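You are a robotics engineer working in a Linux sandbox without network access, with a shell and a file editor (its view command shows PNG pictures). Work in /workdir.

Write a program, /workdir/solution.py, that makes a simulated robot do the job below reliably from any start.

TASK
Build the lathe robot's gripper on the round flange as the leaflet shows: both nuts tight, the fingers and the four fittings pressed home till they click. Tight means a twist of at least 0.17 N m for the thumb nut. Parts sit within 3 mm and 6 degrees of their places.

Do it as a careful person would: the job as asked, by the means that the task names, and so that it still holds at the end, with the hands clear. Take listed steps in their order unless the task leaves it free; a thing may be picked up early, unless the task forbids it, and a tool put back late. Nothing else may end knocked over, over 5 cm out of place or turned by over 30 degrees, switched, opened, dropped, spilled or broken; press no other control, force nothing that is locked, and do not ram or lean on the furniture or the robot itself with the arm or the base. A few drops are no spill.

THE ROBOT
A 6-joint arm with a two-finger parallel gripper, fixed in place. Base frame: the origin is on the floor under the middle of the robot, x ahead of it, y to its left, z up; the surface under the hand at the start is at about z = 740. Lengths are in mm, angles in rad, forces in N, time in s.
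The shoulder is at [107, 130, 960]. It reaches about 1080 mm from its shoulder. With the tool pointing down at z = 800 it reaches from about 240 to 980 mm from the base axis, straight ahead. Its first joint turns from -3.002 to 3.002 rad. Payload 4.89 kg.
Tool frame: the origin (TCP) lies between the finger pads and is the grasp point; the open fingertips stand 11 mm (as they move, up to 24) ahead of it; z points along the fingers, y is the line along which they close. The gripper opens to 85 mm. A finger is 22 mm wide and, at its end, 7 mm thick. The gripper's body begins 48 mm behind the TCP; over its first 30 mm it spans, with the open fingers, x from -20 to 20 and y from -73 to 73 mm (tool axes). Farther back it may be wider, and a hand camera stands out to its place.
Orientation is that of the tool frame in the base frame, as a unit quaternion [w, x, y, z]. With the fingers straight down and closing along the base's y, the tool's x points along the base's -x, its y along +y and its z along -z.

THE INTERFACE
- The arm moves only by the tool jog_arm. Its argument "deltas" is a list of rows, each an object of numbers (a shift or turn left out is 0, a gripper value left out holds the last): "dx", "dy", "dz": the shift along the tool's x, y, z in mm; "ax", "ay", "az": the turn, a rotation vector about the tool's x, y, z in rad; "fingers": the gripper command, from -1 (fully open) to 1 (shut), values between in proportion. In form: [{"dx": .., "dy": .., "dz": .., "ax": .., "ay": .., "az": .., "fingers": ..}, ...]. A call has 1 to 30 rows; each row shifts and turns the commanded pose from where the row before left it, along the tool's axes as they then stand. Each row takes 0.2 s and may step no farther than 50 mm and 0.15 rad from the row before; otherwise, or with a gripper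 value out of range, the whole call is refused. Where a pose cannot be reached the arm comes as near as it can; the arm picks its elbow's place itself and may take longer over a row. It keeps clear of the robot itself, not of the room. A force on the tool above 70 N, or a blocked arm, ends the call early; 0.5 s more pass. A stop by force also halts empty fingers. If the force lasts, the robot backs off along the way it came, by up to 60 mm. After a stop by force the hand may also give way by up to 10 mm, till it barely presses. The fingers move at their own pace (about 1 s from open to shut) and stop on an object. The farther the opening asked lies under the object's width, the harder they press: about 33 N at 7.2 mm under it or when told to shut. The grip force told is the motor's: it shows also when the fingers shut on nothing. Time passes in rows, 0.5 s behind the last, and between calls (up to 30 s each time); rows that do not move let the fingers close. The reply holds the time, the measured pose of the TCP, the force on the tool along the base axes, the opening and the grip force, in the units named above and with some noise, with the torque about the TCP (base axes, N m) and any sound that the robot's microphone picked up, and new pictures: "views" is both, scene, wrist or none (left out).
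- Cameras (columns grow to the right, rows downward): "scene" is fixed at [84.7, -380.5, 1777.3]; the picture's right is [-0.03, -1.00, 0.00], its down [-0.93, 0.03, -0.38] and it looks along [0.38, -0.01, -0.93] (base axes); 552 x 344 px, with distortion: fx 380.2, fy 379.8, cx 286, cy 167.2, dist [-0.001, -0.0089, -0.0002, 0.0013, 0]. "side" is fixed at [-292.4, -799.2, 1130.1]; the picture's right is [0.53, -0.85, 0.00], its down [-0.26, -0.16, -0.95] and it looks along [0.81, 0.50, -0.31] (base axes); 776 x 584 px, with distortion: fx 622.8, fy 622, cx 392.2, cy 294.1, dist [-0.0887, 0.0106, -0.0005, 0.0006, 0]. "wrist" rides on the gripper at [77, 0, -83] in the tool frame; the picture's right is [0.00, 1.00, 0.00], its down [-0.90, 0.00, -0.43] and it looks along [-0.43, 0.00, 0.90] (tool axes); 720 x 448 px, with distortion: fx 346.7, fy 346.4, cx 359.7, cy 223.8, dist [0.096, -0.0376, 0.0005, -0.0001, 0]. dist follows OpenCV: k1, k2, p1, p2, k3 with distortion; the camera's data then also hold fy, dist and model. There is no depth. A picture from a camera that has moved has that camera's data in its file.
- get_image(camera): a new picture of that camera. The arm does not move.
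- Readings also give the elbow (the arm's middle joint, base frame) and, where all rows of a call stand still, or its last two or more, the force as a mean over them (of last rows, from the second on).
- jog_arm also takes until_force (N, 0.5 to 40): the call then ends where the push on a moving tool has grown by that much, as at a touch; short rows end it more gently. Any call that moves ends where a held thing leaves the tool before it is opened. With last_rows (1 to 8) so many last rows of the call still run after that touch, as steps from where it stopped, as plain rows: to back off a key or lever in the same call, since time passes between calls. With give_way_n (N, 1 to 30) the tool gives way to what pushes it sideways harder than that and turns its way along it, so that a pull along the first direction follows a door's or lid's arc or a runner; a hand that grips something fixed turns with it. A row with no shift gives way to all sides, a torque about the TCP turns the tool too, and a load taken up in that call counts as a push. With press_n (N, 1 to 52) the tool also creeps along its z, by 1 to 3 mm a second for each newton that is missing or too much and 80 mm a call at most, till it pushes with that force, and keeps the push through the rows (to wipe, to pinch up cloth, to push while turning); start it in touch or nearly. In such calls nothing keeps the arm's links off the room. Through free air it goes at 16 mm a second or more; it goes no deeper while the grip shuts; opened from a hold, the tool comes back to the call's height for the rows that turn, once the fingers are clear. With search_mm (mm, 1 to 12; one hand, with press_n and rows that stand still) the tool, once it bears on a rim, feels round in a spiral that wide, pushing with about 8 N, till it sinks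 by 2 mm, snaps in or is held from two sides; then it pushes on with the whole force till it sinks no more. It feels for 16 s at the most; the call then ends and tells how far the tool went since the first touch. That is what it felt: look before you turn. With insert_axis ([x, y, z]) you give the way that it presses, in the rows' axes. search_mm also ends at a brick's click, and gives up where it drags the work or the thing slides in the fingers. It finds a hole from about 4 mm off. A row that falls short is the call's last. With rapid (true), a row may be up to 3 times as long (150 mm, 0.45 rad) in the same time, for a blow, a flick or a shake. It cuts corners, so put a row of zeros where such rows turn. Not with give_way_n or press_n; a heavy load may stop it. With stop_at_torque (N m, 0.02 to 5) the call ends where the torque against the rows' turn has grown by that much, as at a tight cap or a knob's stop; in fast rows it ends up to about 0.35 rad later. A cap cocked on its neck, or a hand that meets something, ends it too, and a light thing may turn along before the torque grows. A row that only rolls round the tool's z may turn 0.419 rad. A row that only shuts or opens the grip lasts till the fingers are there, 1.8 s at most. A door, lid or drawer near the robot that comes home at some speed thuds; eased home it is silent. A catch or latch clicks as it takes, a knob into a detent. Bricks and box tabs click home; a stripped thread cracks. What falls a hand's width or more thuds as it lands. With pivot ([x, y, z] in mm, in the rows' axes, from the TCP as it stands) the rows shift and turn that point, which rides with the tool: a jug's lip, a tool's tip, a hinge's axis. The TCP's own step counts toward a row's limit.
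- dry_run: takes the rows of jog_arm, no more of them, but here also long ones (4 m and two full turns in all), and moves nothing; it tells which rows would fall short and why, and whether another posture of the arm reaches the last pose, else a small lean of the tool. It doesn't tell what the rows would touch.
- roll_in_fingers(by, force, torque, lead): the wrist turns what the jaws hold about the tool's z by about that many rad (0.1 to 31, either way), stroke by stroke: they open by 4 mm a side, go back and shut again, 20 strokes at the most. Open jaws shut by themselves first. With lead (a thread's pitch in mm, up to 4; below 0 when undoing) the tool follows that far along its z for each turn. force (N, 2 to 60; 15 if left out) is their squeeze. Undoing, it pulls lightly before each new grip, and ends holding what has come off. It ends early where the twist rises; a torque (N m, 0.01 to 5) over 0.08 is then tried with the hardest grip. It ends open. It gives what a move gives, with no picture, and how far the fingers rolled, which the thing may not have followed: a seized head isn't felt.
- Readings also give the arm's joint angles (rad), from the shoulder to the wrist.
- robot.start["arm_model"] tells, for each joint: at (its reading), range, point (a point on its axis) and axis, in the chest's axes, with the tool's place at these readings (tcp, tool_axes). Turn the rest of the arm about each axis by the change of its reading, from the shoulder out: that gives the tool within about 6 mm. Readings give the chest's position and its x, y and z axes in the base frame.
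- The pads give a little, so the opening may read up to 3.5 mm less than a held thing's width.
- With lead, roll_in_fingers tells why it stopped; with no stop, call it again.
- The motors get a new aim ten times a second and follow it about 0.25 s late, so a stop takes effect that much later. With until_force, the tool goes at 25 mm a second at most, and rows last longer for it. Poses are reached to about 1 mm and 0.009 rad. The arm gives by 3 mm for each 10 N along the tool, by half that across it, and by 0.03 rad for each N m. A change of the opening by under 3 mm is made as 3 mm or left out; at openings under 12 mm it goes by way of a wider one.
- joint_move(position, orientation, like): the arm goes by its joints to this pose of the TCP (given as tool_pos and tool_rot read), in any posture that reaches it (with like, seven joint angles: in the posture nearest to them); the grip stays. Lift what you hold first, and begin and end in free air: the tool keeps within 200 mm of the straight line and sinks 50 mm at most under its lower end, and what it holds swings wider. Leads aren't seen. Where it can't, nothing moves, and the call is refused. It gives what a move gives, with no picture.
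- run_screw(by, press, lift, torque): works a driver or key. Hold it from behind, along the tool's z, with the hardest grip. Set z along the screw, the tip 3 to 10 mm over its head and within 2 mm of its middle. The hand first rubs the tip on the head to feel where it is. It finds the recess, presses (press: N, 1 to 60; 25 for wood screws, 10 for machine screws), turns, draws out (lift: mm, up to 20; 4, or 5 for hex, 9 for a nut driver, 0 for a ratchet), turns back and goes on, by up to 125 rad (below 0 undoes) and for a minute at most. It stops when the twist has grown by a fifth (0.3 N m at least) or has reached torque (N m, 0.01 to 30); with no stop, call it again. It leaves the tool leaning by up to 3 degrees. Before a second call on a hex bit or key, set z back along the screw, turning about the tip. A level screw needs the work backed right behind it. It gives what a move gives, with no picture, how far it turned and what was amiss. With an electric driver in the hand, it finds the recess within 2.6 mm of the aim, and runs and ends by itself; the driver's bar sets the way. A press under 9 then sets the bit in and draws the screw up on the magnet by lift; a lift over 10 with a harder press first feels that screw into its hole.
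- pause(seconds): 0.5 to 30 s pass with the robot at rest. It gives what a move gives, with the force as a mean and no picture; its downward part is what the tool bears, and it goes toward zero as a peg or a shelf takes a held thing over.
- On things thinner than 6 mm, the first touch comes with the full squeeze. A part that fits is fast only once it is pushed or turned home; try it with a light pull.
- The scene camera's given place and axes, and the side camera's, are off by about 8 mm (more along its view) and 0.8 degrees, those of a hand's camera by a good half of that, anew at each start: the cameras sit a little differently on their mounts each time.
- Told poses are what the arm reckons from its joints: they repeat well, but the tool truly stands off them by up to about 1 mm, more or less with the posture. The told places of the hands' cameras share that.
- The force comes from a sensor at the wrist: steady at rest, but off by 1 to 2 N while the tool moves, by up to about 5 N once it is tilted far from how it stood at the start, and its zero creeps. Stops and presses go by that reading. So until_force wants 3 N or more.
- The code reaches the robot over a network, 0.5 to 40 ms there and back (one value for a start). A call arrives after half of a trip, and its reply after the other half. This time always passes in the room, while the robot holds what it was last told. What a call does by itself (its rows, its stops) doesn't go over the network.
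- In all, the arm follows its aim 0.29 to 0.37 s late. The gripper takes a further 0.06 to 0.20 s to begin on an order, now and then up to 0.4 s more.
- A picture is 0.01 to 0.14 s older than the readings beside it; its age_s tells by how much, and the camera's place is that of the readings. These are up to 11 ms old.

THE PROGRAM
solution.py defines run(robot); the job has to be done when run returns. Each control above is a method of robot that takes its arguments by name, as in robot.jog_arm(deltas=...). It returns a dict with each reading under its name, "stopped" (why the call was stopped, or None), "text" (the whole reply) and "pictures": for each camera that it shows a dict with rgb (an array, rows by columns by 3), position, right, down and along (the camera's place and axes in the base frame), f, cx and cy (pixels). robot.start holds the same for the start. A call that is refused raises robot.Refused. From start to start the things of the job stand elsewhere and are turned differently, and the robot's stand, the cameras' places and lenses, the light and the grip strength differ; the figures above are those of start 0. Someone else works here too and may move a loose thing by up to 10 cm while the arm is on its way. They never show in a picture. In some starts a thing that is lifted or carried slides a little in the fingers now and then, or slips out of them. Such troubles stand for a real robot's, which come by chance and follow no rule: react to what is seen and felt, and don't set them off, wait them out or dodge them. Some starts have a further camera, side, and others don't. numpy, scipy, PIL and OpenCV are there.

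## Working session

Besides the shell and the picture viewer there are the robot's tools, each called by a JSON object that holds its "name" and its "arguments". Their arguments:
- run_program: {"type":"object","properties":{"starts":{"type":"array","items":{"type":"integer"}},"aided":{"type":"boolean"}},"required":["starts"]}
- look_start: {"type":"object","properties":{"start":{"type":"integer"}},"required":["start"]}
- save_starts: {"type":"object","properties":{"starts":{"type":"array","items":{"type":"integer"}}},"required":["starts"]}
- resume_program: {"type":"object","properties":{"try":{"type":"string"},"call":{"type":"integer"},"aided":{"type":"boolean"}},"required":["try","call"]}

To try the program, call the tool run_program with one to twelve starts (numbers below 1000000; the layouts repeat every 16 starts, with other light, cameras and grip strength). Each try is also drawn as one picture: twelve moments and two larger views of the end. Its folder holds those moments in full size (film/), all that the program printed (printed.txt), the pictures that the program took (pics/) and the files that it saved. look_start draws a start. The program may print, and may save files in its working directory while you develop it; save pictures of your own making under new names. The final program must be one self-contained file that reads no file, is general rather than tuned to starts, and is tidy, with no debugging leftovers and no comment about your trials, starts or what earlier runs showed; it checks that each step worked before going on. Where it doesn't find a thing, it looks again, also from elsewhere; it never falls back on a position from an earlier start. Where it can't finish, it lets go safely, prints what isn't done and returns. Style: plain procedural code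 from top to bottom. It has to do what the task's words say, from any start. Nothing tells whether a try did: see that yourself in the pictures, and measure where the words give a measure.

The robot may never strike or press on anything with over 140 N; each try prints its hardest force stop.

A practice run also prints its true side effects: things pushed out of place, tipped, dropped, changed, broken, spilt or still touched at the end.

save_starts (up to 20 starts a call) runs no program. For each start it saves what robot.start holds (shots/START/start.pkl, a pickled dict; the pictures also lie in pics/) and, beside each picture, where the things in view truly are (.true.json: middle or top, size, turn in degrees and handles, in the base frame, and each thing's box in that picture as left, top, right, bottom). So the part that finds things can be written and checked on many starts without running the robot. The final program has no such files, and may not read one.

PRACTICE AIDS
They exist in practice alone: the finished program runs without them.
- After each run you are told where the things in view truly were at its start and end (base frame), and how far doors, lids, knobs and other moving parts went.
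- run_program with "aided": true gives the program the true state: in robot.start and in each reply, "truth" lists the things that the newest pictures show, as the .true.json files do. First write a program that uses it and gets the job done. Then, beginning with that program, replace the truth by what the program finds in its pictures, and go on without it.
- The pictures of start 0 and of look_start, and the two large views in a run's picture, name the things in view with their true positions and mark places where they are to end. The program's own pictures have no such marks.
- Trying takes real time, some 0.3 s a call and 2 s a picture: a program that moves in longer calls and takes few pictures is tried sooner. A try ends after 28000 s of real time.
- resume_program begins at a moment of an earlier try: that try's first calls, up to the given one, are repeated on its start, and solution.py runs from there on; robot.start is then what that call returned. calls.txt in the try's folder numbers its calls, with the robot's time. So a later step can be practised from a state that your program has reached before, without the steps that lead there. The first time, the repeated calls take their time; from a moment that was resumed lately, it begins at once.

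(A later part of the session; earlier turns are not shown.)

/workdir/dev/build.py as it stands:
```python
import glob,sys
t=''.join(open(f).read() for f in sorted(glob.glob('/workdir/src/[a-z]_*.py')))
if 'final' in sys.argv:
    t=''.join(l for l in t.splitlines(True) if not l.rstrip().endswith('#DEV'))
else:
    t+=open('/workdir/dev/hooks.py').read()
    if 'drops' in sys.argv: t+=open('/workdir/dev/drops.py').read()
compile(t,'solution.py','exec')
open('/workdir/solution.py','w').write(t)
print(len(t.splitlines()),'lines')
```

{"name": "run_program", "arguments": {"starts": [80,81,82,83,85,86,88,89,90,91,93,94]}}

```text
start 80: the program ran to its end; ended at 1177 s after 682 calls; force stops 0; side effects: none; picture: runs/020_start80/film.png
truly, at the start (base frame, mm): coil spring middle [528.0, -80.0, 747.0], turned -7.0 degrees; cylinder housing middle [425.0, -221.0, 755.0], turned -149.0 degrees; piston middle [775.0, -152.0, 758.0], turned -176.0 degrees; jaw guide middle [615.0, -212.0, 752.0], turned 60.0 degrees; brass wedge middle [757.0, -222.0, 748.0], turned 81.0 degrees; cover plate middle [652.0, 4.0, 744.0], turned -56.0 degrees; sliding jaw middle [592.0, -337.0, 761.0], turned 31.0 degrees; grip pad middle [361.0, -371.0, 756.0], turned 38.0 degrees; sliding jaw middle [309.0, -510.0, 761.0], turned -20.0 degrees; grip pad middle [127.0, -534.0, 756.0], turned -129.0 degrees; gripper finger middle [400.0, -697.0, 764.0], turned 105.0 degrees; thumb nut middle [409.0, -419.0, 756.0], turned 38.0 degrees; gripper finger middle [330.0, -695.0, 764.0], turned -152.0 degrees; thumb nut middle [224.0, -561.0, 756.0], turned -13.0 degrees; red air valve middle [407.0, -607.0, 760.0], turned -120.0 degrees; brass nozzle middle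 [394.0, -560.0, 784.0], turned -135.0 degrees
truly, at the end (base frame, mm): coil spring middle [487.0, -346.0, 783.0], turned -52.0 degrees; cylinder housing middle [488.0, -346.0, 791.0], turned -135.0 degrees; piston middle [487.0, -347.0, 808.0], turned -31.0 degrees; jaw guide middle [487.0, -346.0, 818.0], turned -135.0 degrees; brass wedge middle [487.0, -346.0, 820.0], turned -135.0 degrees; cover plate middle [652.0, 4.0, 744.0], turned -56.0 degrees; sliding jaw middle [498.0, -337.0, 836.0], turned 118.0 degrees; grip pad middle [361.0, -371.0, 756.0], turned 38.0 degrees; sliding jaw middle [472.0, -361.0, 833.0], turned -135.0 degrees; grip pad middle [127.0, -534.0, 756.0], turned -129.0 degrees; gripper finger middle [400.0, -697.0, 764.0], turned 105.0 degrees; thumb nut middle [409.0, -419.0, 756.0], turned 38.0 degrees; gripper finger middle [330.0, -695.0, 764.0], turned -152.0 degrees; thumb nut middle [224.0, -561.0, 756.0], turned -13.0 degrees; red air valve middle [429.0, -332.0, 783.0], turned -117.0 degrees; brass nozzle middle [547.0, -361.0, 802.0], turned -104.0 degrees
Not done: the jaw could not be picked up. Still to fit: jaw, cover, nut, nut, finger, finger, pad, pad.

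start 81: the program ran to its end; ended at 3058 s after 1482 calls; force stops 0; side effects: tg pad0 on the floor; picture: runs/020_start81/film.png
truly, at the start (base frame, mm): coil spring middle [647.0, -321.0, 747.0], turned -129.0 degrees; cylinder housing middle [640.0, -144.0, 755.0], turned 178.0 degrees; piston middle [842.0, -281.0, 758.0], turned 1.0 degrees; jaw guide middle [435.0, -229.0, 752.0], turned 3.0 degrees; brass wedge middle [706.0, -51.0, 748.0], turned 46.0 degrees; cover plate middle [838.0, -180.0, 744.0], turned 41.0 degrees; sliding jaw middle [495.0, -621.0, 761.0], turned 138.0 degrees; grip pad middle [590.0, -493.0, 756.0], turned -171.0 degrees; sliding jaw middle [286.0, -579.0, 761.0], turned 94.0 degrees; grip pad middle [223.0, -380.0, 756.0], turned 126.0 degrees; gripper finger middle [373.0, -400.0, 764.0], turned -66.0 degrees; thumb nut middle [300.0, -700.0, 756.0], turned -137.0 degrees; gripper finger middle [526.0, -713.0, 764.0], turned -43.0 degrees; thumb nut middle [139.0, -544.0, 756.0], turned -39.0 degrees; red air valve middle [436.0, -360.0, 760.0], turned -56.0 degrees; brass nozzle middle [430.0, -596.0, 784.0], turned -135.0 degrees
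truly, at the end (base frame, mm): cylinder housing middle [524.0, -381.0, 791.0], turned 45.0 degrees; piston middle [524.0, -382.0, 808.0], turned -17.0 degrees; jaw guide middle [524.0, -382.0, 818.0], turned -135.0 degrees; brass wedge middle [524.0, -381.0, 820.0], turned -135.0 degrees; cover plate middle [524.0, -382.0, 834.0], turned 45.0 degrees; sliding jaw middle [510.0, -396.0, 833.0], turned -135.0 degrees; grip pad middle [228.0, 412.0, 13.0], turned 75.0 degrees; sliding jaw middle [539.0, -366.0, 833.0], turned 45.0 degrees; grip pad middle [223.0, -380.0, 756.0], turned 126.0 degrees; gripper finger middle [508.0, -397.0, 862.0], turned -135.0 degrees; thumb nut middle [487.0, -418.0, 854.0], turned -57.0 degrees; gripper finger middle [540.0, -365.0, 862.0], turned 45.0 degrees; thumb nut middle [560.0, -345.0, 854.0], turned 96.0 degrees; red air valve middle [464.0, -368.0, 783.0], turned -101.0 degrees; brass nozzle middle [583.0, -396.0, 802.0], turned -102.0 degrees; blue air valve middle [509.0, -322.0, 783.0], turned 162.0 degrees
Not done: the pad was not found. Still to fit: pad, pad.

start 82: the program ran to its end; ended at 1259 s after 660 calls; force stops 0; side effects: none; picture: runs/020_start82/film.png
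truly, at the start (base frame, mm): coil spring middle [960.0, -293.0, 747.0], turned -51.0 degrees; cylinder housing middle [596.0, -162.0, 755.0], turned 61.0 degrees; piston middle [821.0, -172.0, 758.0], turned 171.0 degrees; jaw guide middle [446.0, -312.0, 752.0], turned -153.0 degrees; brass wedge middle [779.0, -342.0, 748.0], turned 22.0 degrees; cover plate middle [681.0, -294.0, 744.0], turned -129.0 degrees; sliding jaw middle [334.0, -620.0, 761.0], turned 138.0 degrees; grip pad middle [611.0, -752.0, 756.0], turned 5.0 degrees; sliding jaw middle [476.0, -532.0, 761.0], turned -176.0 degrees; grip pad middle [243.0, -572.0, 756.0], turned 78.0 degrees; gripper finger middle [648.0, -505.0, 764.0], turned -7.0 degrees; thumb nut middle [543.0, -529.0, 756.0], turned 168.0 degrees; gripper finger middle [414.0, -433.0, 764.0], turned 131.0 degrees; thumb nut middle [263.0, -699.0, 756.0], turned 30.0 degrees; red air valve middle [542.0, -262.0, 760.0], turned 92.0 degrees; brass nozzle middle [465.0, -631.0, 784.0], turned -135.0 degrees
truly, at the end (base frame, mm): coil spring middle [559.0, -417.0, 783.0], turned -127.0 degrees; cylinder housing middle [559.0, -417.0, 791.0], turned 45.0 degrees; piston middle [559.0, -417.0, 808.0], turned 143.0 degrees; jaw guide middle [559.0, -417.0, 818.0], turned 45.0 degrees; brass wedge middle [559.0, -417.0, 820.0], turned -134.0 degrees; cover plate middle [587.0, -425.0, 840.0], turned -135.0 degrees; sliding jaw middle [574.0, -402.0, 833.0], turned 45.0 degrees; grip pad middle [611.0, -752.0, 756.0], turned 5.0 degrees; sliding jaw middle [544.0, -433.0, 833.0], turned -135.0 degrees; grip pad middle [243.0, -572.0, 756.0], turned 78.0 degrees; gripper finger middle [648.0, -505.0, 764.0], turned -7.0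 degrees; thumb nut middle [543.0, -529.0, 756.0], turned 168.0 degrees; gripper finger middle [414.0, -433.0, 764.0], turned 131.0 degrees; thumb nut middle [263.0, -699.0, 756.0], turned 30.0 degrees; red air valve middle [499.0, -403.0, 783.0], turned 76.0 degrees; brass nozzle middle [618.0, -431.0, 802.0], turned -105.0 degrees
Not done: the cover was not found. Still to fit: cover, nut, nut, finger, finger, pad, pad.

start 83: the program ran to its end; ended at 2375 s after 1180 calls; force stops 0; side effects: none; picture: runs/020_start83/film.png
truly, at the start (base frame, mm): coil spring middle [547.0, -152.0, 747.0], turned 147.0 degrees; cylinder housing middle [755.0, 29.0, 755.0], turned 85.0 degrees; piston middle [483.0, -197.0, 758.0], turned 81.0 degrees; jaw guide middle [688.0, -185.0, 752.0], turned -33.0 degrees; brass wedge middle [822.0, -134.0, 748.0], turned 78.0 degrees; cover plate middle [911.0, -237.0, 744.0], turned 126.0 degrees; sliding jaw middle [566.0, -450.0, 761.0], turned -124.0 degrees; grip pad middle [238.0, -601.0, 756.0], turned -44.0 degrees; sliding jaw middle [169.0, -531.0, 761.0], turned -41.0 degrees; grip pad middle [289.0, -382.0, 756.0], turned 99.0 degrees; gripper finger middle [343.0, -253.0, 764.0], turned 107.0 degrees; thumb nut middle [418.0, -379.0, 756.0], turned 173.0 degrees; gripper finger middle [468.0, -630.0, 764.0], turned -116.0 degrees; thumb nut middle [464.0, -423.0, 756.0], turned -41.0 degrees; red air valve middle [746.0, -388.0, 760.0], turned -104.0 degrees; brass nozzle middle [465.0, -560.0, 784.0], turned -135.0 degrees
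truly, at the end (base frame, mm): coil spring middle [559.0, -347.0, 783.0], turned 180.0 degrees; cylinder housing middle [559.0, -347.0, 791.0], turned -135.0 degrees; piston middle [559.0, -347.0, 808.0], turned -176.0 degrees; jaw guide middle [559.0, -347.0, 818.0], turned -135.0 degrees; brass wedge middle [559.0, -346.0, 820.0], turned -135.0 degrees; cover plate middle [750.0, -197.0, 768.0], turned -30.0 degrees; sliding jaw middle [543.0, -362.0, 833.0], turned -135.0 degrees; grip pad middle [238.0, -601.0, 756.0], turned -44.0 degrees; sliding jaw middle [574.0, -331.0, 833.0], turned 45.0 degrees; grip pad middle [289.0, -382.0, 756.0], turned 99.0 degrees; gripper finger middle [343.0, -253.0, 764.0], turned 107.0 degrees; thumb nut middle [418.0, -379.0, 756.0], turned 173.0 degrees; gripper finger middle [468.0, -630.0, 764.0], turned -116.0 degrees; thumb nut middle [464.0, -423.0, 756.0], turned -41.0 degrees; red air valve middle [499.0, -332.0, 783.0], turned -104.0 degrees; brass nozzle middle [618.0, -360.0, 802.0], turned -120.0 degrees
Not done: the cover could not be picked up. Still to fit: cover, nut, nut, finger, finger, pad, pad.

start 85: the program ran to its end; ended at 1486 s after 782 calls; force stops 0; side effects: none; picture: runs/020_start85/film.png
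truly, at the start (base frame, mm): coil spring middle [776.0, -172.0, 747.0], turned -41.0 degrees; cylinder housing middle [497.0, -182.0, 755.0], turned -178.0 degrees; piston middle [813.0, -109.0, 758.0], turned 99.0 degrees; jaw guide middle [606.0, 10.0, 752.0], turned -49.0 degrees; brass wedge middle [683.0, -117.0, 748.0], turned 63.0 degrees; cover plate middle [645.0, -289.0, 744.0], turned 86.0 degrees; sliding jaw middle [273.0, -370.0, 761.0], turned -150.0 degrees; grip pad middle [386.0, -351.0, 756.0], turned 118.0 degrees; sliding jaw middle [151.0, -587.0, 761.0], turned -70.0 degrees; grip pad middle [345.0, -408.0, 756.0], turned 80.0 degrees; gripper finger middle [566.0, -433.0, 764.0], turned 47.0 degrees; thumb nut middle [405.0, -478.0, 756.0], turned 56.0 degrees; gripper finger middle [295.0, -427.0, 764.0], turned 65.0 degrees; thumb nut middle [239.0, -573.0, 756.0], turned -82.0 degrees; red air valve middle [612.0, -400.0, 760.0], turned 95.0 degrees; brass nozzle middle [394.0, -560.0, 784.0], turned -135.0 degrees
truly, at the end (base frame, mm): coil spring middle [488.0, -346.0, 783.0], turned -88.0 degrees; cylinder housing middle [488.0, -346.0, 791.0], turned 45.0 degrees; piston middle [488.0, -346.0, 808.0], turned 64.0 degrees; jaw guide middle [488.0, -346.0, 818.0], turned -135.0 degrees; brass wedge middle [488.0, -346.0, 820.0], turned -134.0 degrees; cover plate middle [488.0, -346.0, 834.0], turned 45.0 degrees; sliding jaw middle [472.0, -361.0, 833.0], turned -135.0 degrees; grip pad middle [500.0, -334.0, 874.0], turned 45.0 degrees; sliding jaw middle [503.0, -331.0, 833.0], turned 45.0 degrees; grip pad middle [475.0, -359.0, 874.0], turned -135.0 degrees; gripper finger middle [504.0, -330.0, 862.0], turned 45.0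 degrees; thumb nut middle [451.0, -383.0, 854.0], turned -32.0 degrees; gripper finger middle [471.0, -363.0, 862.0], turned -135.0 degrees; thumb nut middle [525.0, -310.0, 854.0], turned -140.0 degrees; red air valve middle [429.0, -332.0, 783.0], turned 81.0 degrees; brass nozzle middle [547.0, -360.0, 802.0], turned -105.0 degrees
The gripper is built.

start 86: the program ran to its end; ended at 2037 s after 983 calls; force stops 0; side effects: none; picture: runs/020_start86/film.png
truly, at the start (base frame, mm): coil spring middle [705.0, -401.0, 747.0], turned 67.0 degrees; cylinder housing middle [734.0, -260.0, 755.0], turned 9.0 degrees; piston middle [1025.0, -277.0, 758.0], turned -56.0 degrees; jaw guide middle [945.0, -111.0, 752.0], turned 130.0 degrees; brass wedge middle [846.0, -111.0, 748.0], turned 26.0 degrees; cover plate middle [868.0, -386.0, 744.0], turned 170.0 degrees; sliding jaw middle [535.0, -722.0, 761.0], turned 13.0 degrees; grip pad middle [471.0, -615.0, 756.0], turned -65.0 degrees; sliding jaw middle [607.0, -609.0, 761.0], turned -108.0 degrees; grip pad middle [564.0, -561.0, 756.0], turned -74.0 degrees; gripper finger middle [452.0, -331.0, 764.0], turned -29.0 degrees; thumb nut middle [585.0, -656.0, 756.0], turned -78.0 degrees; gripper finger middle [754.0, -487.0, 764.0], turned -40.0 degrees; thumb nut middle [444.0, -491.0, 756.0], turned -141.0 degrees; red air valve middle [642.0, -320.0, 760.0], turned -177.0 degrees; brass nozzle middle [500.0, -666.0, 784.0], turned -135.0 degrees
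truly, at the end (base frame, mm): coil spring middle [594.0, -453.0, 783.0], turned 127.0 degrees; cylinder housing middle [594.0, -453.0, 791.0], turned -135.0 degrees; piston middle [594.0, -453.0, 808.0], turned -99.0 degrees; jaw guide middle [594.0, -453.0, 818.0], turned 45.0 degrees; brass wedge middle [593.0, -453.0, 820.0], turned -135.0 degrees; cover plate middle [594.0, -452.0, 834.0], turned -136.0 degrees; sliding jaw middle [608.0, -439.0, 833.0], turned 45.0 degrees; grip pad middle [471.0, -615.0, 756.0], turned -65.0 degrees; sliding jaw middle [578.0, -468.0, 833.0], turned -135.0 degrees; grip pad middle [564.0, -561.0, 756.0], turned -74.0 degrees; gripper finger middle [577.0, -470.0, 862.0], turned -135.0 degrees; thumb nut middle [557.0, -489.0, 854.0], turned -168.0 degrees; gripper finger middle [614.0, -435.0, 872.0], turned 45.0 degrees; thumb nut middle [631.0, -416.0, 854.0], turned 77.0 degrees; red air valve middle [535.0, -438.0, 783.0], turned 172.0 degrees; brass nozzle middle [653.0, -467.0, 802.0], turned -120.0 degrees
Not done: there is no stand to look from. Still to fit: finger, pad, pad.

start 88: the program ran to its end; ended at 448 s after 304 calls; force stops 0; side effects: none; picture: runs/020_start88/film.png
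truly, at the start (base frame, mm): coil spring middle [937.0, -191.0, 747.0], turned 32.0 degrees; cylinder housing middle [645.0, -63.0, 755.0], turned -27.0 degrees; piston middle [859.0, -254.0, 758.0], turned -146.0 degrees; jaw guide middle [464.0, -235.0, 752.0], turned 93.0 degrees; brass wedge middle [778.0, -36.0, 748.0], turned 22.0 degrees; cover plate middle [807.0, -170.0, 744.0], turned -136.0 degrees; sliding jaw middle [351.0, -419.0, 761.0], turned 69.0 degrees; grip pad middle [393.0, -689.0, 756.0], turned -118.0 degrees; sliding jaw middle [681.0, -372.0, 761.0], turned -174.0 degrees; grip pad middle [275.0, -476.0, 756.0], turned 162.0 degrees; gripper finger middle [409.0, -437.0, 764.0], turned 42.0 degrees; thumb nut middle [508.0, -624.0, 756.0], turned 29.0 degrees; gripper finger middle [456.0, -470.0, 764.0], turned 89.0 degrees; thumb nut middle [366.0, -622.0, 756.0], turned 42.0 degrees; red air valve middle [731.0, -274.0, 760.0], turned 20.0 degrees; brass nozzle middle [500.0, -525.0, 784.0], turned -135.0 degrees
truly, at the end (base frame, mm): coil spring middle [593.0, -311.0, 783.0], turned 45.0 degrees; cylinder housing middle [594.0, -311.0, 791.0], turned 45.0 degrees; piston middle [594.0, -311.0, 808.0], turned -160.0 degrees; jaw guide middle [594.0, -310.0, 818.0], turned -135.0 degrees; brass wedge middle [542.0, -269.0, 786.0], turned 172.0 degrees; cover plate middle [807.0, -170.0, 744.0], turned -136.0 degrees; sliding jaw middle [351.0, -419.0, 761.0], turned 69.0 degrees; grip pad middle [393.0, -689.0, 756.0], turned -118.0 degrees; sliding jaw middle [681.0, -372.0, 761.0], turned -174.0 degrees; grip pad middle [275.0, -476.0, 756.0], turned 162.0 degrees; gripper finger middle [409.0, -437.0, 764.0], turned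 42.0 degrees; thumb nut middle [508.0, -624.0, 756.0], turned 29.0 degrees; gripper finger middle [456.0, -470.0, 764.0], turned 89.0 degrees; thumb nut middle [366.0, -622.0, 756.0], turned 42.0 degrees; red air valve middle [535.0, -297.0, 783.0], turned 5.0 degrees; brass nozzle middle [653.0, -325.0, 802.0], turned -121.0 degrees
Not done: the wedge could not be picked up. Still to fit: wedge, jaw, jaw, cover, nut, nut, finger, finger, pad, pad.

start 89: the program ran to its end; ended at 1275 s after 574 calls; force stops 0; side effects: none; picture: runs/020_start89/film.png
truly, at the start (base frame, mm): coil spring middle [526.0, -291.0, 747.0], turned 168.0 degrees; cylinder housing middle [562.0, -108.0, 755.0], turned 131.0 degrees; piston middle [862.0, -308.0, 758.0], turned 120.0 degrees; jaw guide middle [646.0, -305.0, 752.0], turned -165.0 degrees; brass wedge middle [627.0, -16.0, 748.0], turned -21.0 degrees; cover plate middle [729.0, -131.0, 744.0], turned -30.0 degrees; sliding jaw middle [363.0, -251.0, 761.0], turned -108.0 degrees; grip pad middle [248.0, -509.0, 756.0], turned -99.0 degrees; sliding jaw middle [94.0, -686.0, 761.0], turned -166.0 degrees; grip pad middle [306.0, -521.0, 756.0], turned 63.0 degrees; gripper finger middle [236.0, -413.0, 764.0], turned -44.0 degrees; thumb nut middle [333.0, -407.0, 756.0], turned -32.0 degrees; gripper finger middle [171.0, -722.0, 764.0], turned 22.0 degrees; thumb nut middle [192.0, -456.0, 756.0], turned -160.0 degrees; red air valve middle [386.0, -504.0, 760.0], turned -29.0 degrees; brass nozzle middle [359.0, -596.0, 784.0], turned -135.0 degrees
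truly, at the end (base frame, mm): coil spring middle [452.0, -382.0, 783.0], turned -119.0 degrees; cylinder housing middle [426.0, -368.0, 817.0], turned 79.0 degrees; piston middle [862.0, -308.0, 758.0], turned 120.0 degrees; jaw guide middle [646.0, -305.0, 752.0], turned -165.0 degrees; brass wedge middle [627.0, -16.0, 748.0], turned -21.0 degrees; cover plate middle [729.0, -131.0, 744.0], turned -30.0 degrees; sliding jaw middle [363.0, -251.0, 761.0], turned -108.0 degrees; grip pad middle [248.0, -509.0, 756.0], turned -99.0 degrees; sliding jaw middle [94.0, -686.0, 761.0], turned -166.0 degrees; grip pad middle [306.0, -521.0, 756.0], turned 63.0 degrees; gripper finger middle [236.0, -413.0, 764.0], turned -44.0 degrees; thumb nut middle [333.0, -407.0, 756.0], turned -32.0 degrees; gripper finger middle [171.0, -722.0, 764.0], turned 22.0 degrees; thumb nut middle [192.0, -456.0, 756.0], turned -160.0 degrees; red air valve middle [393.0, -368.0, 783.0], turned -71.0 degrees; brass nozzle middle [512.0, -396.0, 802.0], turned -120.0 degrees
Not done: the housing was not found. Still to fit: housing, piston, jaw guide, wedge, jaw, jaw, cover, nut, nut, finger, finger, pad, pad.

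start 90: the program ran to its end; ended at 1804 s after 939 calls; force stops 0; side effects: none; picture: runs/020_start90/film.png
truly, at the start (base frame, mm): coil spring middle [686.0, 14.0, 747.0], turned -11.0 degrees; cylinder housing middle [619.0, -120.0, 755.0], turned 54.0 degrees; piston middle [789.0, 62.0, 758.0], turned 94.0 degrees; jaw guide middle [735.0, -198.0, 752.0], turned -151.0 degrees; brass wedge middle [893.0, -174.0, 748.0], turned 115.0 degrees; cover plate middle [824.0, -271.0, 744.0], turned -124.0 degrees; sliding jaw middle [537.0, -592.0, 761.0], turned 157.0 degrees; grip pad middle [435.0, -247.0, 756.0], turned 111.0 degrees; sliding jaw middle [761.0, -354.0, 761.0], turned -160.0 degrees; grip pad middle [607.0, -446.0, 756.0], turned -72.0 degrees; gripper finger middle [683.0, -434.0, 764.0], turned 5.0 degrees; thumb nut middle [274.0, -445.0, 756.0], turned -48.0 degrees; gripper finger middle [422.0, -633.0, 764.0], turned 126.0 degrees; thumb nut middle [559.0, -422.0, 756.0], turned 50.0 degrees; red air valve middle [476.0, -416.0, 760.0], turned -35.0 degrees; brass nozzle middle [500.0, -525.0, 784.0], turned -135.0 degrees
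truly, at the end (base frame, mm): coil spring middle [594.0, -311.0, 783.0], turned -14.0 degrees; cylinder housing middle [594.0, -311.0, 791.0], turned 45.0 degrees; piston middle [594.0, -311.0, 808.0], turned 47.0 degrees; jaw guide middle [594.0, -311.0, 818.0], turned -135.0 degrees; brass wedge middle [594.0, -311.0, 820.0], turned -135.0 degrees; cover plate middle [594.0, -311.0, 834.0], turned -135.0 degrees; sliding jaw middle [608.0, -296.0, 833.0], turned 45.0 degrees; grip pad middle [581.0, -323.0, 874.0], turned -135.0 degrees; sliding jaw middle [579.0, -326.0, 833.0], turned -135.0 degrees; grip pad middle [605.0, -299.0, 874.0], turned 46.0 degrees; gripper finger middle [577.0, -327.0, 862.0], turned -135.0 degrees; thumb nut middle [631.0, -274.0, 854.0], turned 48.0 degrees; gripper finger middle [609.0, -295.0, 862.0], turned 45.0 degrees; thumb nut middle [557.0, -348.0, 854.0], turned 169.0 degrees; red air valve middle [535.0, -297.0, 783.0], turned -17.0 degrees; brass nozzle middle [653.0, -325.0, 802.0], turned -121.0 degrees
The gripper is built.

start 91: the program ran to its end; ended at 1479 s after 682 calls; force stops 0; side effects: none; picture: runs/020_start91/film.png
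truly, at the start (base frame, mm): coil spring middle [707.0, -16.0, 747.0], turned 139.0 degrees; cylinder housing middle [587.0, -116.0, 755.0], turned 153.0 degrees; piston middle [811.0, -41.0, 758.0], turned -74.0 degrees; jaw guide middle [773.0, -237.0, 752.0], turned 6.0 degrees; brass wedge middle [470.0, -282.0, 748.0], turned -14.0 degrees; cover plate middle [958.0, -87.0, 744.0], turned 118.0 degrees; sliding jaw middle [331.0, -553.0, 761.0], turned -94.0 degrees; grip pad middle [367.0, -372.0, 756.0], turned 19.0 degrees; sliding jaw middle [235.0, -445.0, 761.0], turned -18.0 degrees; grip pad middle [211.0, -577.0, 756.0], turned -146.0 degrees; gripper finger middle [504.0, -452.0, 764.0], turned 137.0 degrees; thumb nut middle [554.0, -442.0, 756.0], turned -136.0 degrees; gripper finger middle [407.0, -539.0, 764.0], turned 171.0 degrees; thumb nut middle [617.0, -431.0, 756.0], turned -21.0 degrees; red air valve middle [534.0, -233.0, 760.0], turned -175.0 degrees; brass nozzle middle [465.0, -560.0, 784.0], turned -135.0 degrees
truly, at the end (base frame, mm): coil spring middle [559.0, -347.0, 783.0], turned 68.0 degrees; cylinder housing middle [532.0, -345.0, 819.0], turned 24.0 degrees; piston middle [811.0, -41.0, 758.0], turned -74.0 degrees; jaw guide middle [773.0, -237.0, 752.0], turned 6.0 degrees; brass wedge middle [470.0, -282.0, 748.0], turned -14.0 degrees; cover plate middle [958.0, -87.0, 744.0], turned 118.0 degrees; sliding jaw middle [331.0, -553.0, 761.0], turned -94.0 degrees; grip pad middle [367.0, -372.0, 756.0], turned 19.0 degrees; sliding jaw middle [235.0, -445.0, 761.0], turned -18.0 degrees; grip pad middle [211.0, -577.0, 756.0], turned -146.0 degrees; gripper finger middle [504.0, -452.0, 764.0], turned 137.0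 degrees; thumb nut middle [554.0, -442.0, 756.0], turned -136.0 degrees; gripper finger middle [407.0, -539.0, 764.0], turned 171.0 degrees; thumb nut middle [617.0, -431.0, 756.0], turned -21.0 degrees; red air valve middle [499.0, -332.0, 783.0], turned 31.0 degrees; brass nozzle middle [618.0, -361.0, 802.0], turned 34.0 degrees
Not done: the housing was not found. Still to fit: housing, piston, jaw guide, wedge, jaw, jaw, cover, nut, nut, finger, finger, pad, pad.

start 93: the program ran to its end; ended at 558 s after 326 calls; force stops 0; side effects: none; picture: runs/020_start93/film.png
truly, at the start (base frame, mm): coil spring middle [859.0, -124.0, 747.0], turned 84.0 degrees; cylinder housing middle [598.0, -136.0, 755.0], turned -167.0 degrees; piston middle [533.0, -263.0, 758.0], turned -95.0 degrees; jaw guide middle [677.0, -420.0, 752.0], turned -136.0 degrees; brass wedge middle [757.0, 7.0, 748.0], turned 41.0 degrees; cover plate middle [804.0, -220.0, 744.0], turned -35.0 degrees; sliding jaw middle [410.0, -428.0, 761.0], turned 142.0 degrees; grip pad middle [262.0, -540.0, 756.0], turned 44.0 degrees; sliding jaw middle [498.0, -662.0, 761.0], turned 179.0 degrees; grip pad middle [362.0, -328.0, 756.0], turned 154.0 degrees; gripper finger middle [252.0, -476.0, 764.0], turned -172.0 degrees; thumb nut middle [409.0, -541.0, 756.0], turned 125.0 degrees; gripper finger middle [436.0, -204.0, 764.0], turned -177.0 degrees; thumb nut middle [301.0, -445.0, 756.0], turned -99.0 degrees; red air valve middle [209.0, -507.0, 760.0], turned -122.0 degrees; brass nozzle middle [465.0, -560.0, 784.0], turned -135.0 degrees
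truly, at the end (base frame, mm): coil spring middle [859.0, -124.0, 747.0], turned 84.0 degrees; cylinder housing middle [598.0, -136.0, 755.0], turned -167.0 degrees; piston middle [533.0, -262.0, 758.0], turned -95.0 degrees; jaw guide middle [677.0, -420.0, 752.0], turned -136.0 degrees; brass wedge middle [757.0, 7.0, 748.0], turned 41.0 degrees; cover plate middle [804.0, -220.0, 744.0], turned -35.0 degrees; sliding jaw middle [410.0, -428.0, 761.0], turned 142.0 degrees; grip pad middle [262.0, -540.0, 756.0], turned 44.0 degrees; sliding jaw middle [498.0, -662.0, 761.0], turned 179.0 degrees; grip pad middle [362.0, -328.0, 756.0], turned 154.0 degrees; gripper finger middle [252.0, -476.0, 764.0], turned -172.0 degrees; thumb nut middle [409.0, -541.0, 756.0], turned 125.0 degrees; gripper finger middle [436.0, -204.0, 764.0], turned -177.0 degrees; thumb nut middle [301.0, -445.0, 756.0], turned -99.0 degrees; red air valve middle [499.0, -332.0, 783.0], turned -144.0 degrees; brass nozzle middle [618.0, -360.0, 802.0], turned -120.0 degrees
Not done: the blue valve was not found. Still to fit: blue valve, spring, housing, piston, jaw guide, wedge, jaw, jaw, cover, nut, nut, finger, finger, pad, pad.

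start 94: the program ran to its end; ended at 1780 s after 974 calls; force stops 0; side effects: none; picture: runs/020_start94/film.png
truly, at the start (base frame, mm): coil spring middle [731.0, 5.0, 747.0], turned 180.0 degrees; cylinder housing middle [457.0, -238.0, 755.0], turned -168.0 degrees; piston middle [552.0, -166.0, 758.0], turned 118.0 degrees; jaw guide middle [663.0, -142.0, 752.0], turned -67.0 degrees; brass wedge middle [797.0, -308.0, 748.0], turned -59.0 degrees; cover plate middle [904.0, -303.0, 744.0], turned 140.0 degrees; sliding jaw middle [523.0, -113.0, 761.0], turned -116.0 degrees; grip pad middle [363.0, -385.0, 756.0], turned -75.0 degrees; sliding jaw middle [463.0, -425.0, 761.0], turned -35.0 degrees; grip pad middle [196.0, -413.0, 756.0], turned -48.0 degrees; gripper finger middle [308.0, -539.0, 764.0], turned -46.0 degrees; thumb nut middle [161.0, -445.0, 756.0], turned -170.0 degrees; gripper finger middle [253.0, -461.0, 764.0], turned -171.0 degrees; thumb nut middle [476.0, -722.0, 756.0], turned -128.0 degrees; red air valve middle [737.0, -297.0, 760.0], turned 83.0 degrees; brass nozzle middle [465.0, -560.0, 784.0], turned -135.0 degrees
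truly, at the end (base frame, mm): coil spring middle [558.0, -347.0, 783.0], turned -165.0 degrees; cylinder housing middle [559.0, -346.0, 791.0], turned 45.0 degrees; piston middle [559.0, -346.0, 808.0], turned 103.0 degrees; jaw guide middle [558.0, -346.0, 818.0], turned -135.0 degrees; brass wedge middle [559.0, -346.0, 820.0], turned -135.0 degrees; cover plate middle [558.0, -346.0, 834.0], turned 45.0 degrees; sliding jaw middle [544.0, -360.0, 833.0], turned -135.0 degrees; grip pad middle [547.0, -358.0, 874.0], turned -135.0 degrees; sliding jaw middle [573.0, -331.0, 833.0], turned 45.0 degrees; grip pad middle [571.0, -334.0, 874.0], turned 45.0 degrees; gripper finger middle [543.0, -362.0, 862.0], turned -135.0 degrees; thumb nut middle [522.0, -383.0, 854.0], turned 138.0 degrees; gripper finger middle [575.0, -330.0, 862.0], turned 46.0 degrees; thumb nut middle [596.0, -309.0, 854.0], turned -145.0 degrees; red air valve middle [499.0, -332.0, 783.0], turned 67.0 degrees; brass nozzle middle [618.0, -360.0, 802.0], turned -120.0 degrees
The gripper is built.
```

```bash
cd /workdir; python dev/build.py >/dev/null; for d in runs/020_start*; do echo "== $d"; grep "^DROP \|SLIPPED\|GONE\|SHIFT\|DRAG\|RETRY\|NOT AS\|TAKE AGAIN\|NO CLICK\|BAD WIDTH\|END\|TROUBLE\|PUT BACK\|ON THE WAY\|DRAW\|Error\|# any" $d/log.txt | sed -E 's/^SLIPPED (.*) \[(.*)\] \[.*/SL/; s/^DROP (.*) over/\n  D \1:/; s/ *# any .* ([0-9]+) \[.*found ([0-9.]+) .*/any\1=\2/; s/^SHIFT ([a-z ]+) [0-9.]+ \[.*\] ([-0-9.]+) .*/shift \1 \2/' | uniq -c | sed 's/^ *1 //; s/^ *//' | tr '\n' ';' | sed 's/;*\s*D /\n D /g; s/;SL;/ /g'; echo; done | cut -c1-330
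```

```text
== runs/020_start80

 D housing: any56=0.37;shift housing 1.0
 D piston: any76=0.59;shift piston 1.0
 D jaw guide: any94=0.34
 D wedge: any110=0.77;shift wedge 0.0;shift wedge 1.0
 D jaw: any133=0.14;any136=0.42;shift jaw 0.0;PUT BACK;shift jaw 0.0;shift jaw 1.0
 D jaw: any165=0.73;TROUBLE the jaw could not be picked up;EN
 D 1177.4 real 2884;
== runs/020_start81
PUT BACK any50=0.45;shift blue valve 1.0;NOT AS IT WAS blue valve;any56=0.17;any62=0.45;shift blue valve 1.0 PUT BACK spring
 D housing:;SL
 D piston: any111=0.57;shift piston 0.0;BA
 D WIDTH 10.0;any115=0.43;shift piston 1.0 any127=0.65;shift piston 0.0;2 GONE piston;any142=0.11;any149=0.45;shift piston 1.0;NOT AS IT WAS piston;any155=0.13;GONE piston;any164=0.43;shift piston 1.0 any184=0.49;shift jaw guide 1.0;DRAW OUT 4.58;SL
 D wedge: any205=0.67
 D jaw: any215=0.6;shift jaw 1.0 any235=0.16
 D cover: any252=0.29;any258=0.64;shift cover 1.0
 D nut: shift nut 1.0
 D nut: any294=0.64;shift nut 1.0
 D finger: any312=0.65;TAKE AGAIN finger;shift finger 1.0
 D finger: any328=0.7;TAKE AGAIN finger
 D pad: any340=0.14;any343=0.04;any346=0.24;any354=0.14;any357=0.05;any360=0.23;TROUBLE the pad was not found;EN
 D 3057.8 real 4495;
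== runs/020_start82
shift spring 1.0;GONE spring
 D jaw: shift jaw 1.0
 D cover: any118=0.39;any121=0.21;GONE cover;any132=0.37;any135=0.23;any143=0.3;any147=0.35;any157=0.42;any166=0.44;any171=0.33;any177=0.2;TROUBLE the cover was not found;EN
 D 1259.2 real 3421;
== runs/020_start83

 D housing: any57=0.62;shift housing 1.0
 D piston: any75=0.62;shift piston 0.0;GONE piston;shift piston 0.0;any89=0.44;shift piston 0.0;any97=0.45;shift piston 1.0;NOT AS IT WAS piston;any103=0.48;shift piston 1.0
 D jaw guide: any121=0.3;NOT AS IT WAS wedge;GONE wedge
 D wedge: any141=0.64;shift wedge 1.0;NOT AS IT WAS wedge;any145=0.61;shift wedge 1.0;NOT AS IT WAS wedge;shift wedge 1.0
 D jaw: any164=0.64;shift jaw 1.0
 D jaw: any182=0.64
 D cover: any192=0.57;shift cover -0.0;any202=0.71;shift cover 0.0;any212=0.71;shift cover 0.0;any222=0.71;shift cover 0.0;any232=0.68;shift cover -0.0;any242=0.7;shift cover -0.0;any252=0.71;shift cover -0.0;any262=0.66;shift cover -0.0;any272=0.7;shift cover 0.0;PUT BACK;any282=0.7;shift cover -0.0;any292=0.7;shift cover 0.0;a
 D 2375.1 real 4413;
== runs/020_start85
GONE piston;shift finger 1.0
 D finger: any130=0.7;shift finger 1.0;shift pad 1.0
 D pad: any151=0.71;shift pad -1.0
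 D pad: any169=0.74;shift pad 1.0;EN
 D 1486.1 real 2015;
== runs/020_start86
shift piston 1.0 any81=0.24
 D cover: any111=0.26;any117=0.64;DRAG cover [45.   77.94  0.  ];any121=0.23;GONE cover;shift cover 1.0
 D nut: any142=0.01;any145=0.11;any148=0.24;shift nut 1.0
 D nut: shift nut 0.0;shift nut 1.0
 D finger: any199=0.71;shift finger 0.0;shift finger 1.0
 D finger: any221=0.36;any224=0.39;any230=0.23;any235=0.35;any238=0.41;any247=0.25;TROUBLE there is no stand to look from;EN
 D 2037.5 real 3335;
== runs/020_start88
RETRY spring
 D wedge: any78=0.75;TROUBLE the wedge could not be picked up;EN
 D 448.3 real 916;
== runs/020_start89

 D red valve: any37=0.52;shift red valve 0.0;any45=0.49;shift red valve 1.0
 D blue valve: any62=0.49;shift blue valve 1.0
 D spring: any79=0.47;shift spring 0.0;any87=0.46;shift spring 1.0
 D housing: any111=0.18;any114=0.19;any119=0.29;any124=0.24;any128=0.27;any150=0.33;TROUBLE the housing was not found;EN
 D 1275.2 real 2928;
== runs/020_start90
NOT AS IT WAS spring;GONE spring
 D nut: any115=0.71;shift nut 1.0
 D finger: any133=0.54;shift finger -0.25;GONE finger;2 shift finger 1.0
 D finger: any160=0.54;shift finger -0.25;GONE finger
 D pad: any178=0.07;any181=0.26;any184=0.05;RETRY pad;shift pad -1.0;shift pad 1.0
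 D pad: any211=0.6;shift pad 1.0;EN
 D 1803.5 real 2626;
== runs/020_start91

 D brass nozzle: any31=0.33;any37=0.48;shift brass nozzle -0.06;any45=0.48;shift brass nozzle 1.0
 D red valve: any63=0.54;shift red valve 1.0
 D blue valve: any80=0.57;shift blue valve 1.0;NOT AS IT WAS spring;GONE spring
 D spring: any102=0.58;shift spring 1.0
 D housing: any120=0.32;any123=0.13;any129=0.34;any135=0.31;any138=0.1;any144=0.31;any150=0.37;any155=0.19;any162=0.22;any166=0.26;any179=0.36;any187=0.29;TROUBLE the housing was not found;EN
 D 1478.5 real 3757;
== runs/020_start93

 D red valve: any40=0.49;shift red valve 1.0
 D blue valve: any57=0.33;any60=0.33;any68=0.33;any71=0.31;TROUBLE the blue valve was not found;EN
 D 557.8 real 741;
== runs/020_start94
SL;any56=0.4;shift jaw 1.0;shift nut 1.0
 D nut: shift nut 0.0;shift nut 1.0
 D finger: any152=0.24;shift finger 1.0;GONE finger;shift finger 1.0
 D finger: any179=0.77;shift finger 1.0
 D pad: any196=0.74;shift pad 1.0
 D pad: any214=0.62;shift pad 1.0;EN
 D 1780.0 real 2653;
```

```bash
cd /workdir; wc -l src/*.py solution.py; ls runs | tail -30
```

```text
   167 src/a_geometry.py
   110 src/b_parts.py
   211 src/c_vision.py
   300 src/d_scene.py
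   222 src/e_arm.py
   170 src/f_find.py
   355 src/g_pick.py
   250 src/h_build.py
  1833 solution.py
  3618 total
015_start61
015_start62
016_start2
016_start53
017_start64
017_start65
017_start66
017_start68
017_start69
017_start70
017_start71
017_start72
017_start73
017_start74
017_start75
017_start76
018_start71
019_start64
020_start80
020_start81
020_start82
020_start83
020_start85
020_start86
020_start88
020_start89
020_start90
020_start91
020_start93
020_start94
```

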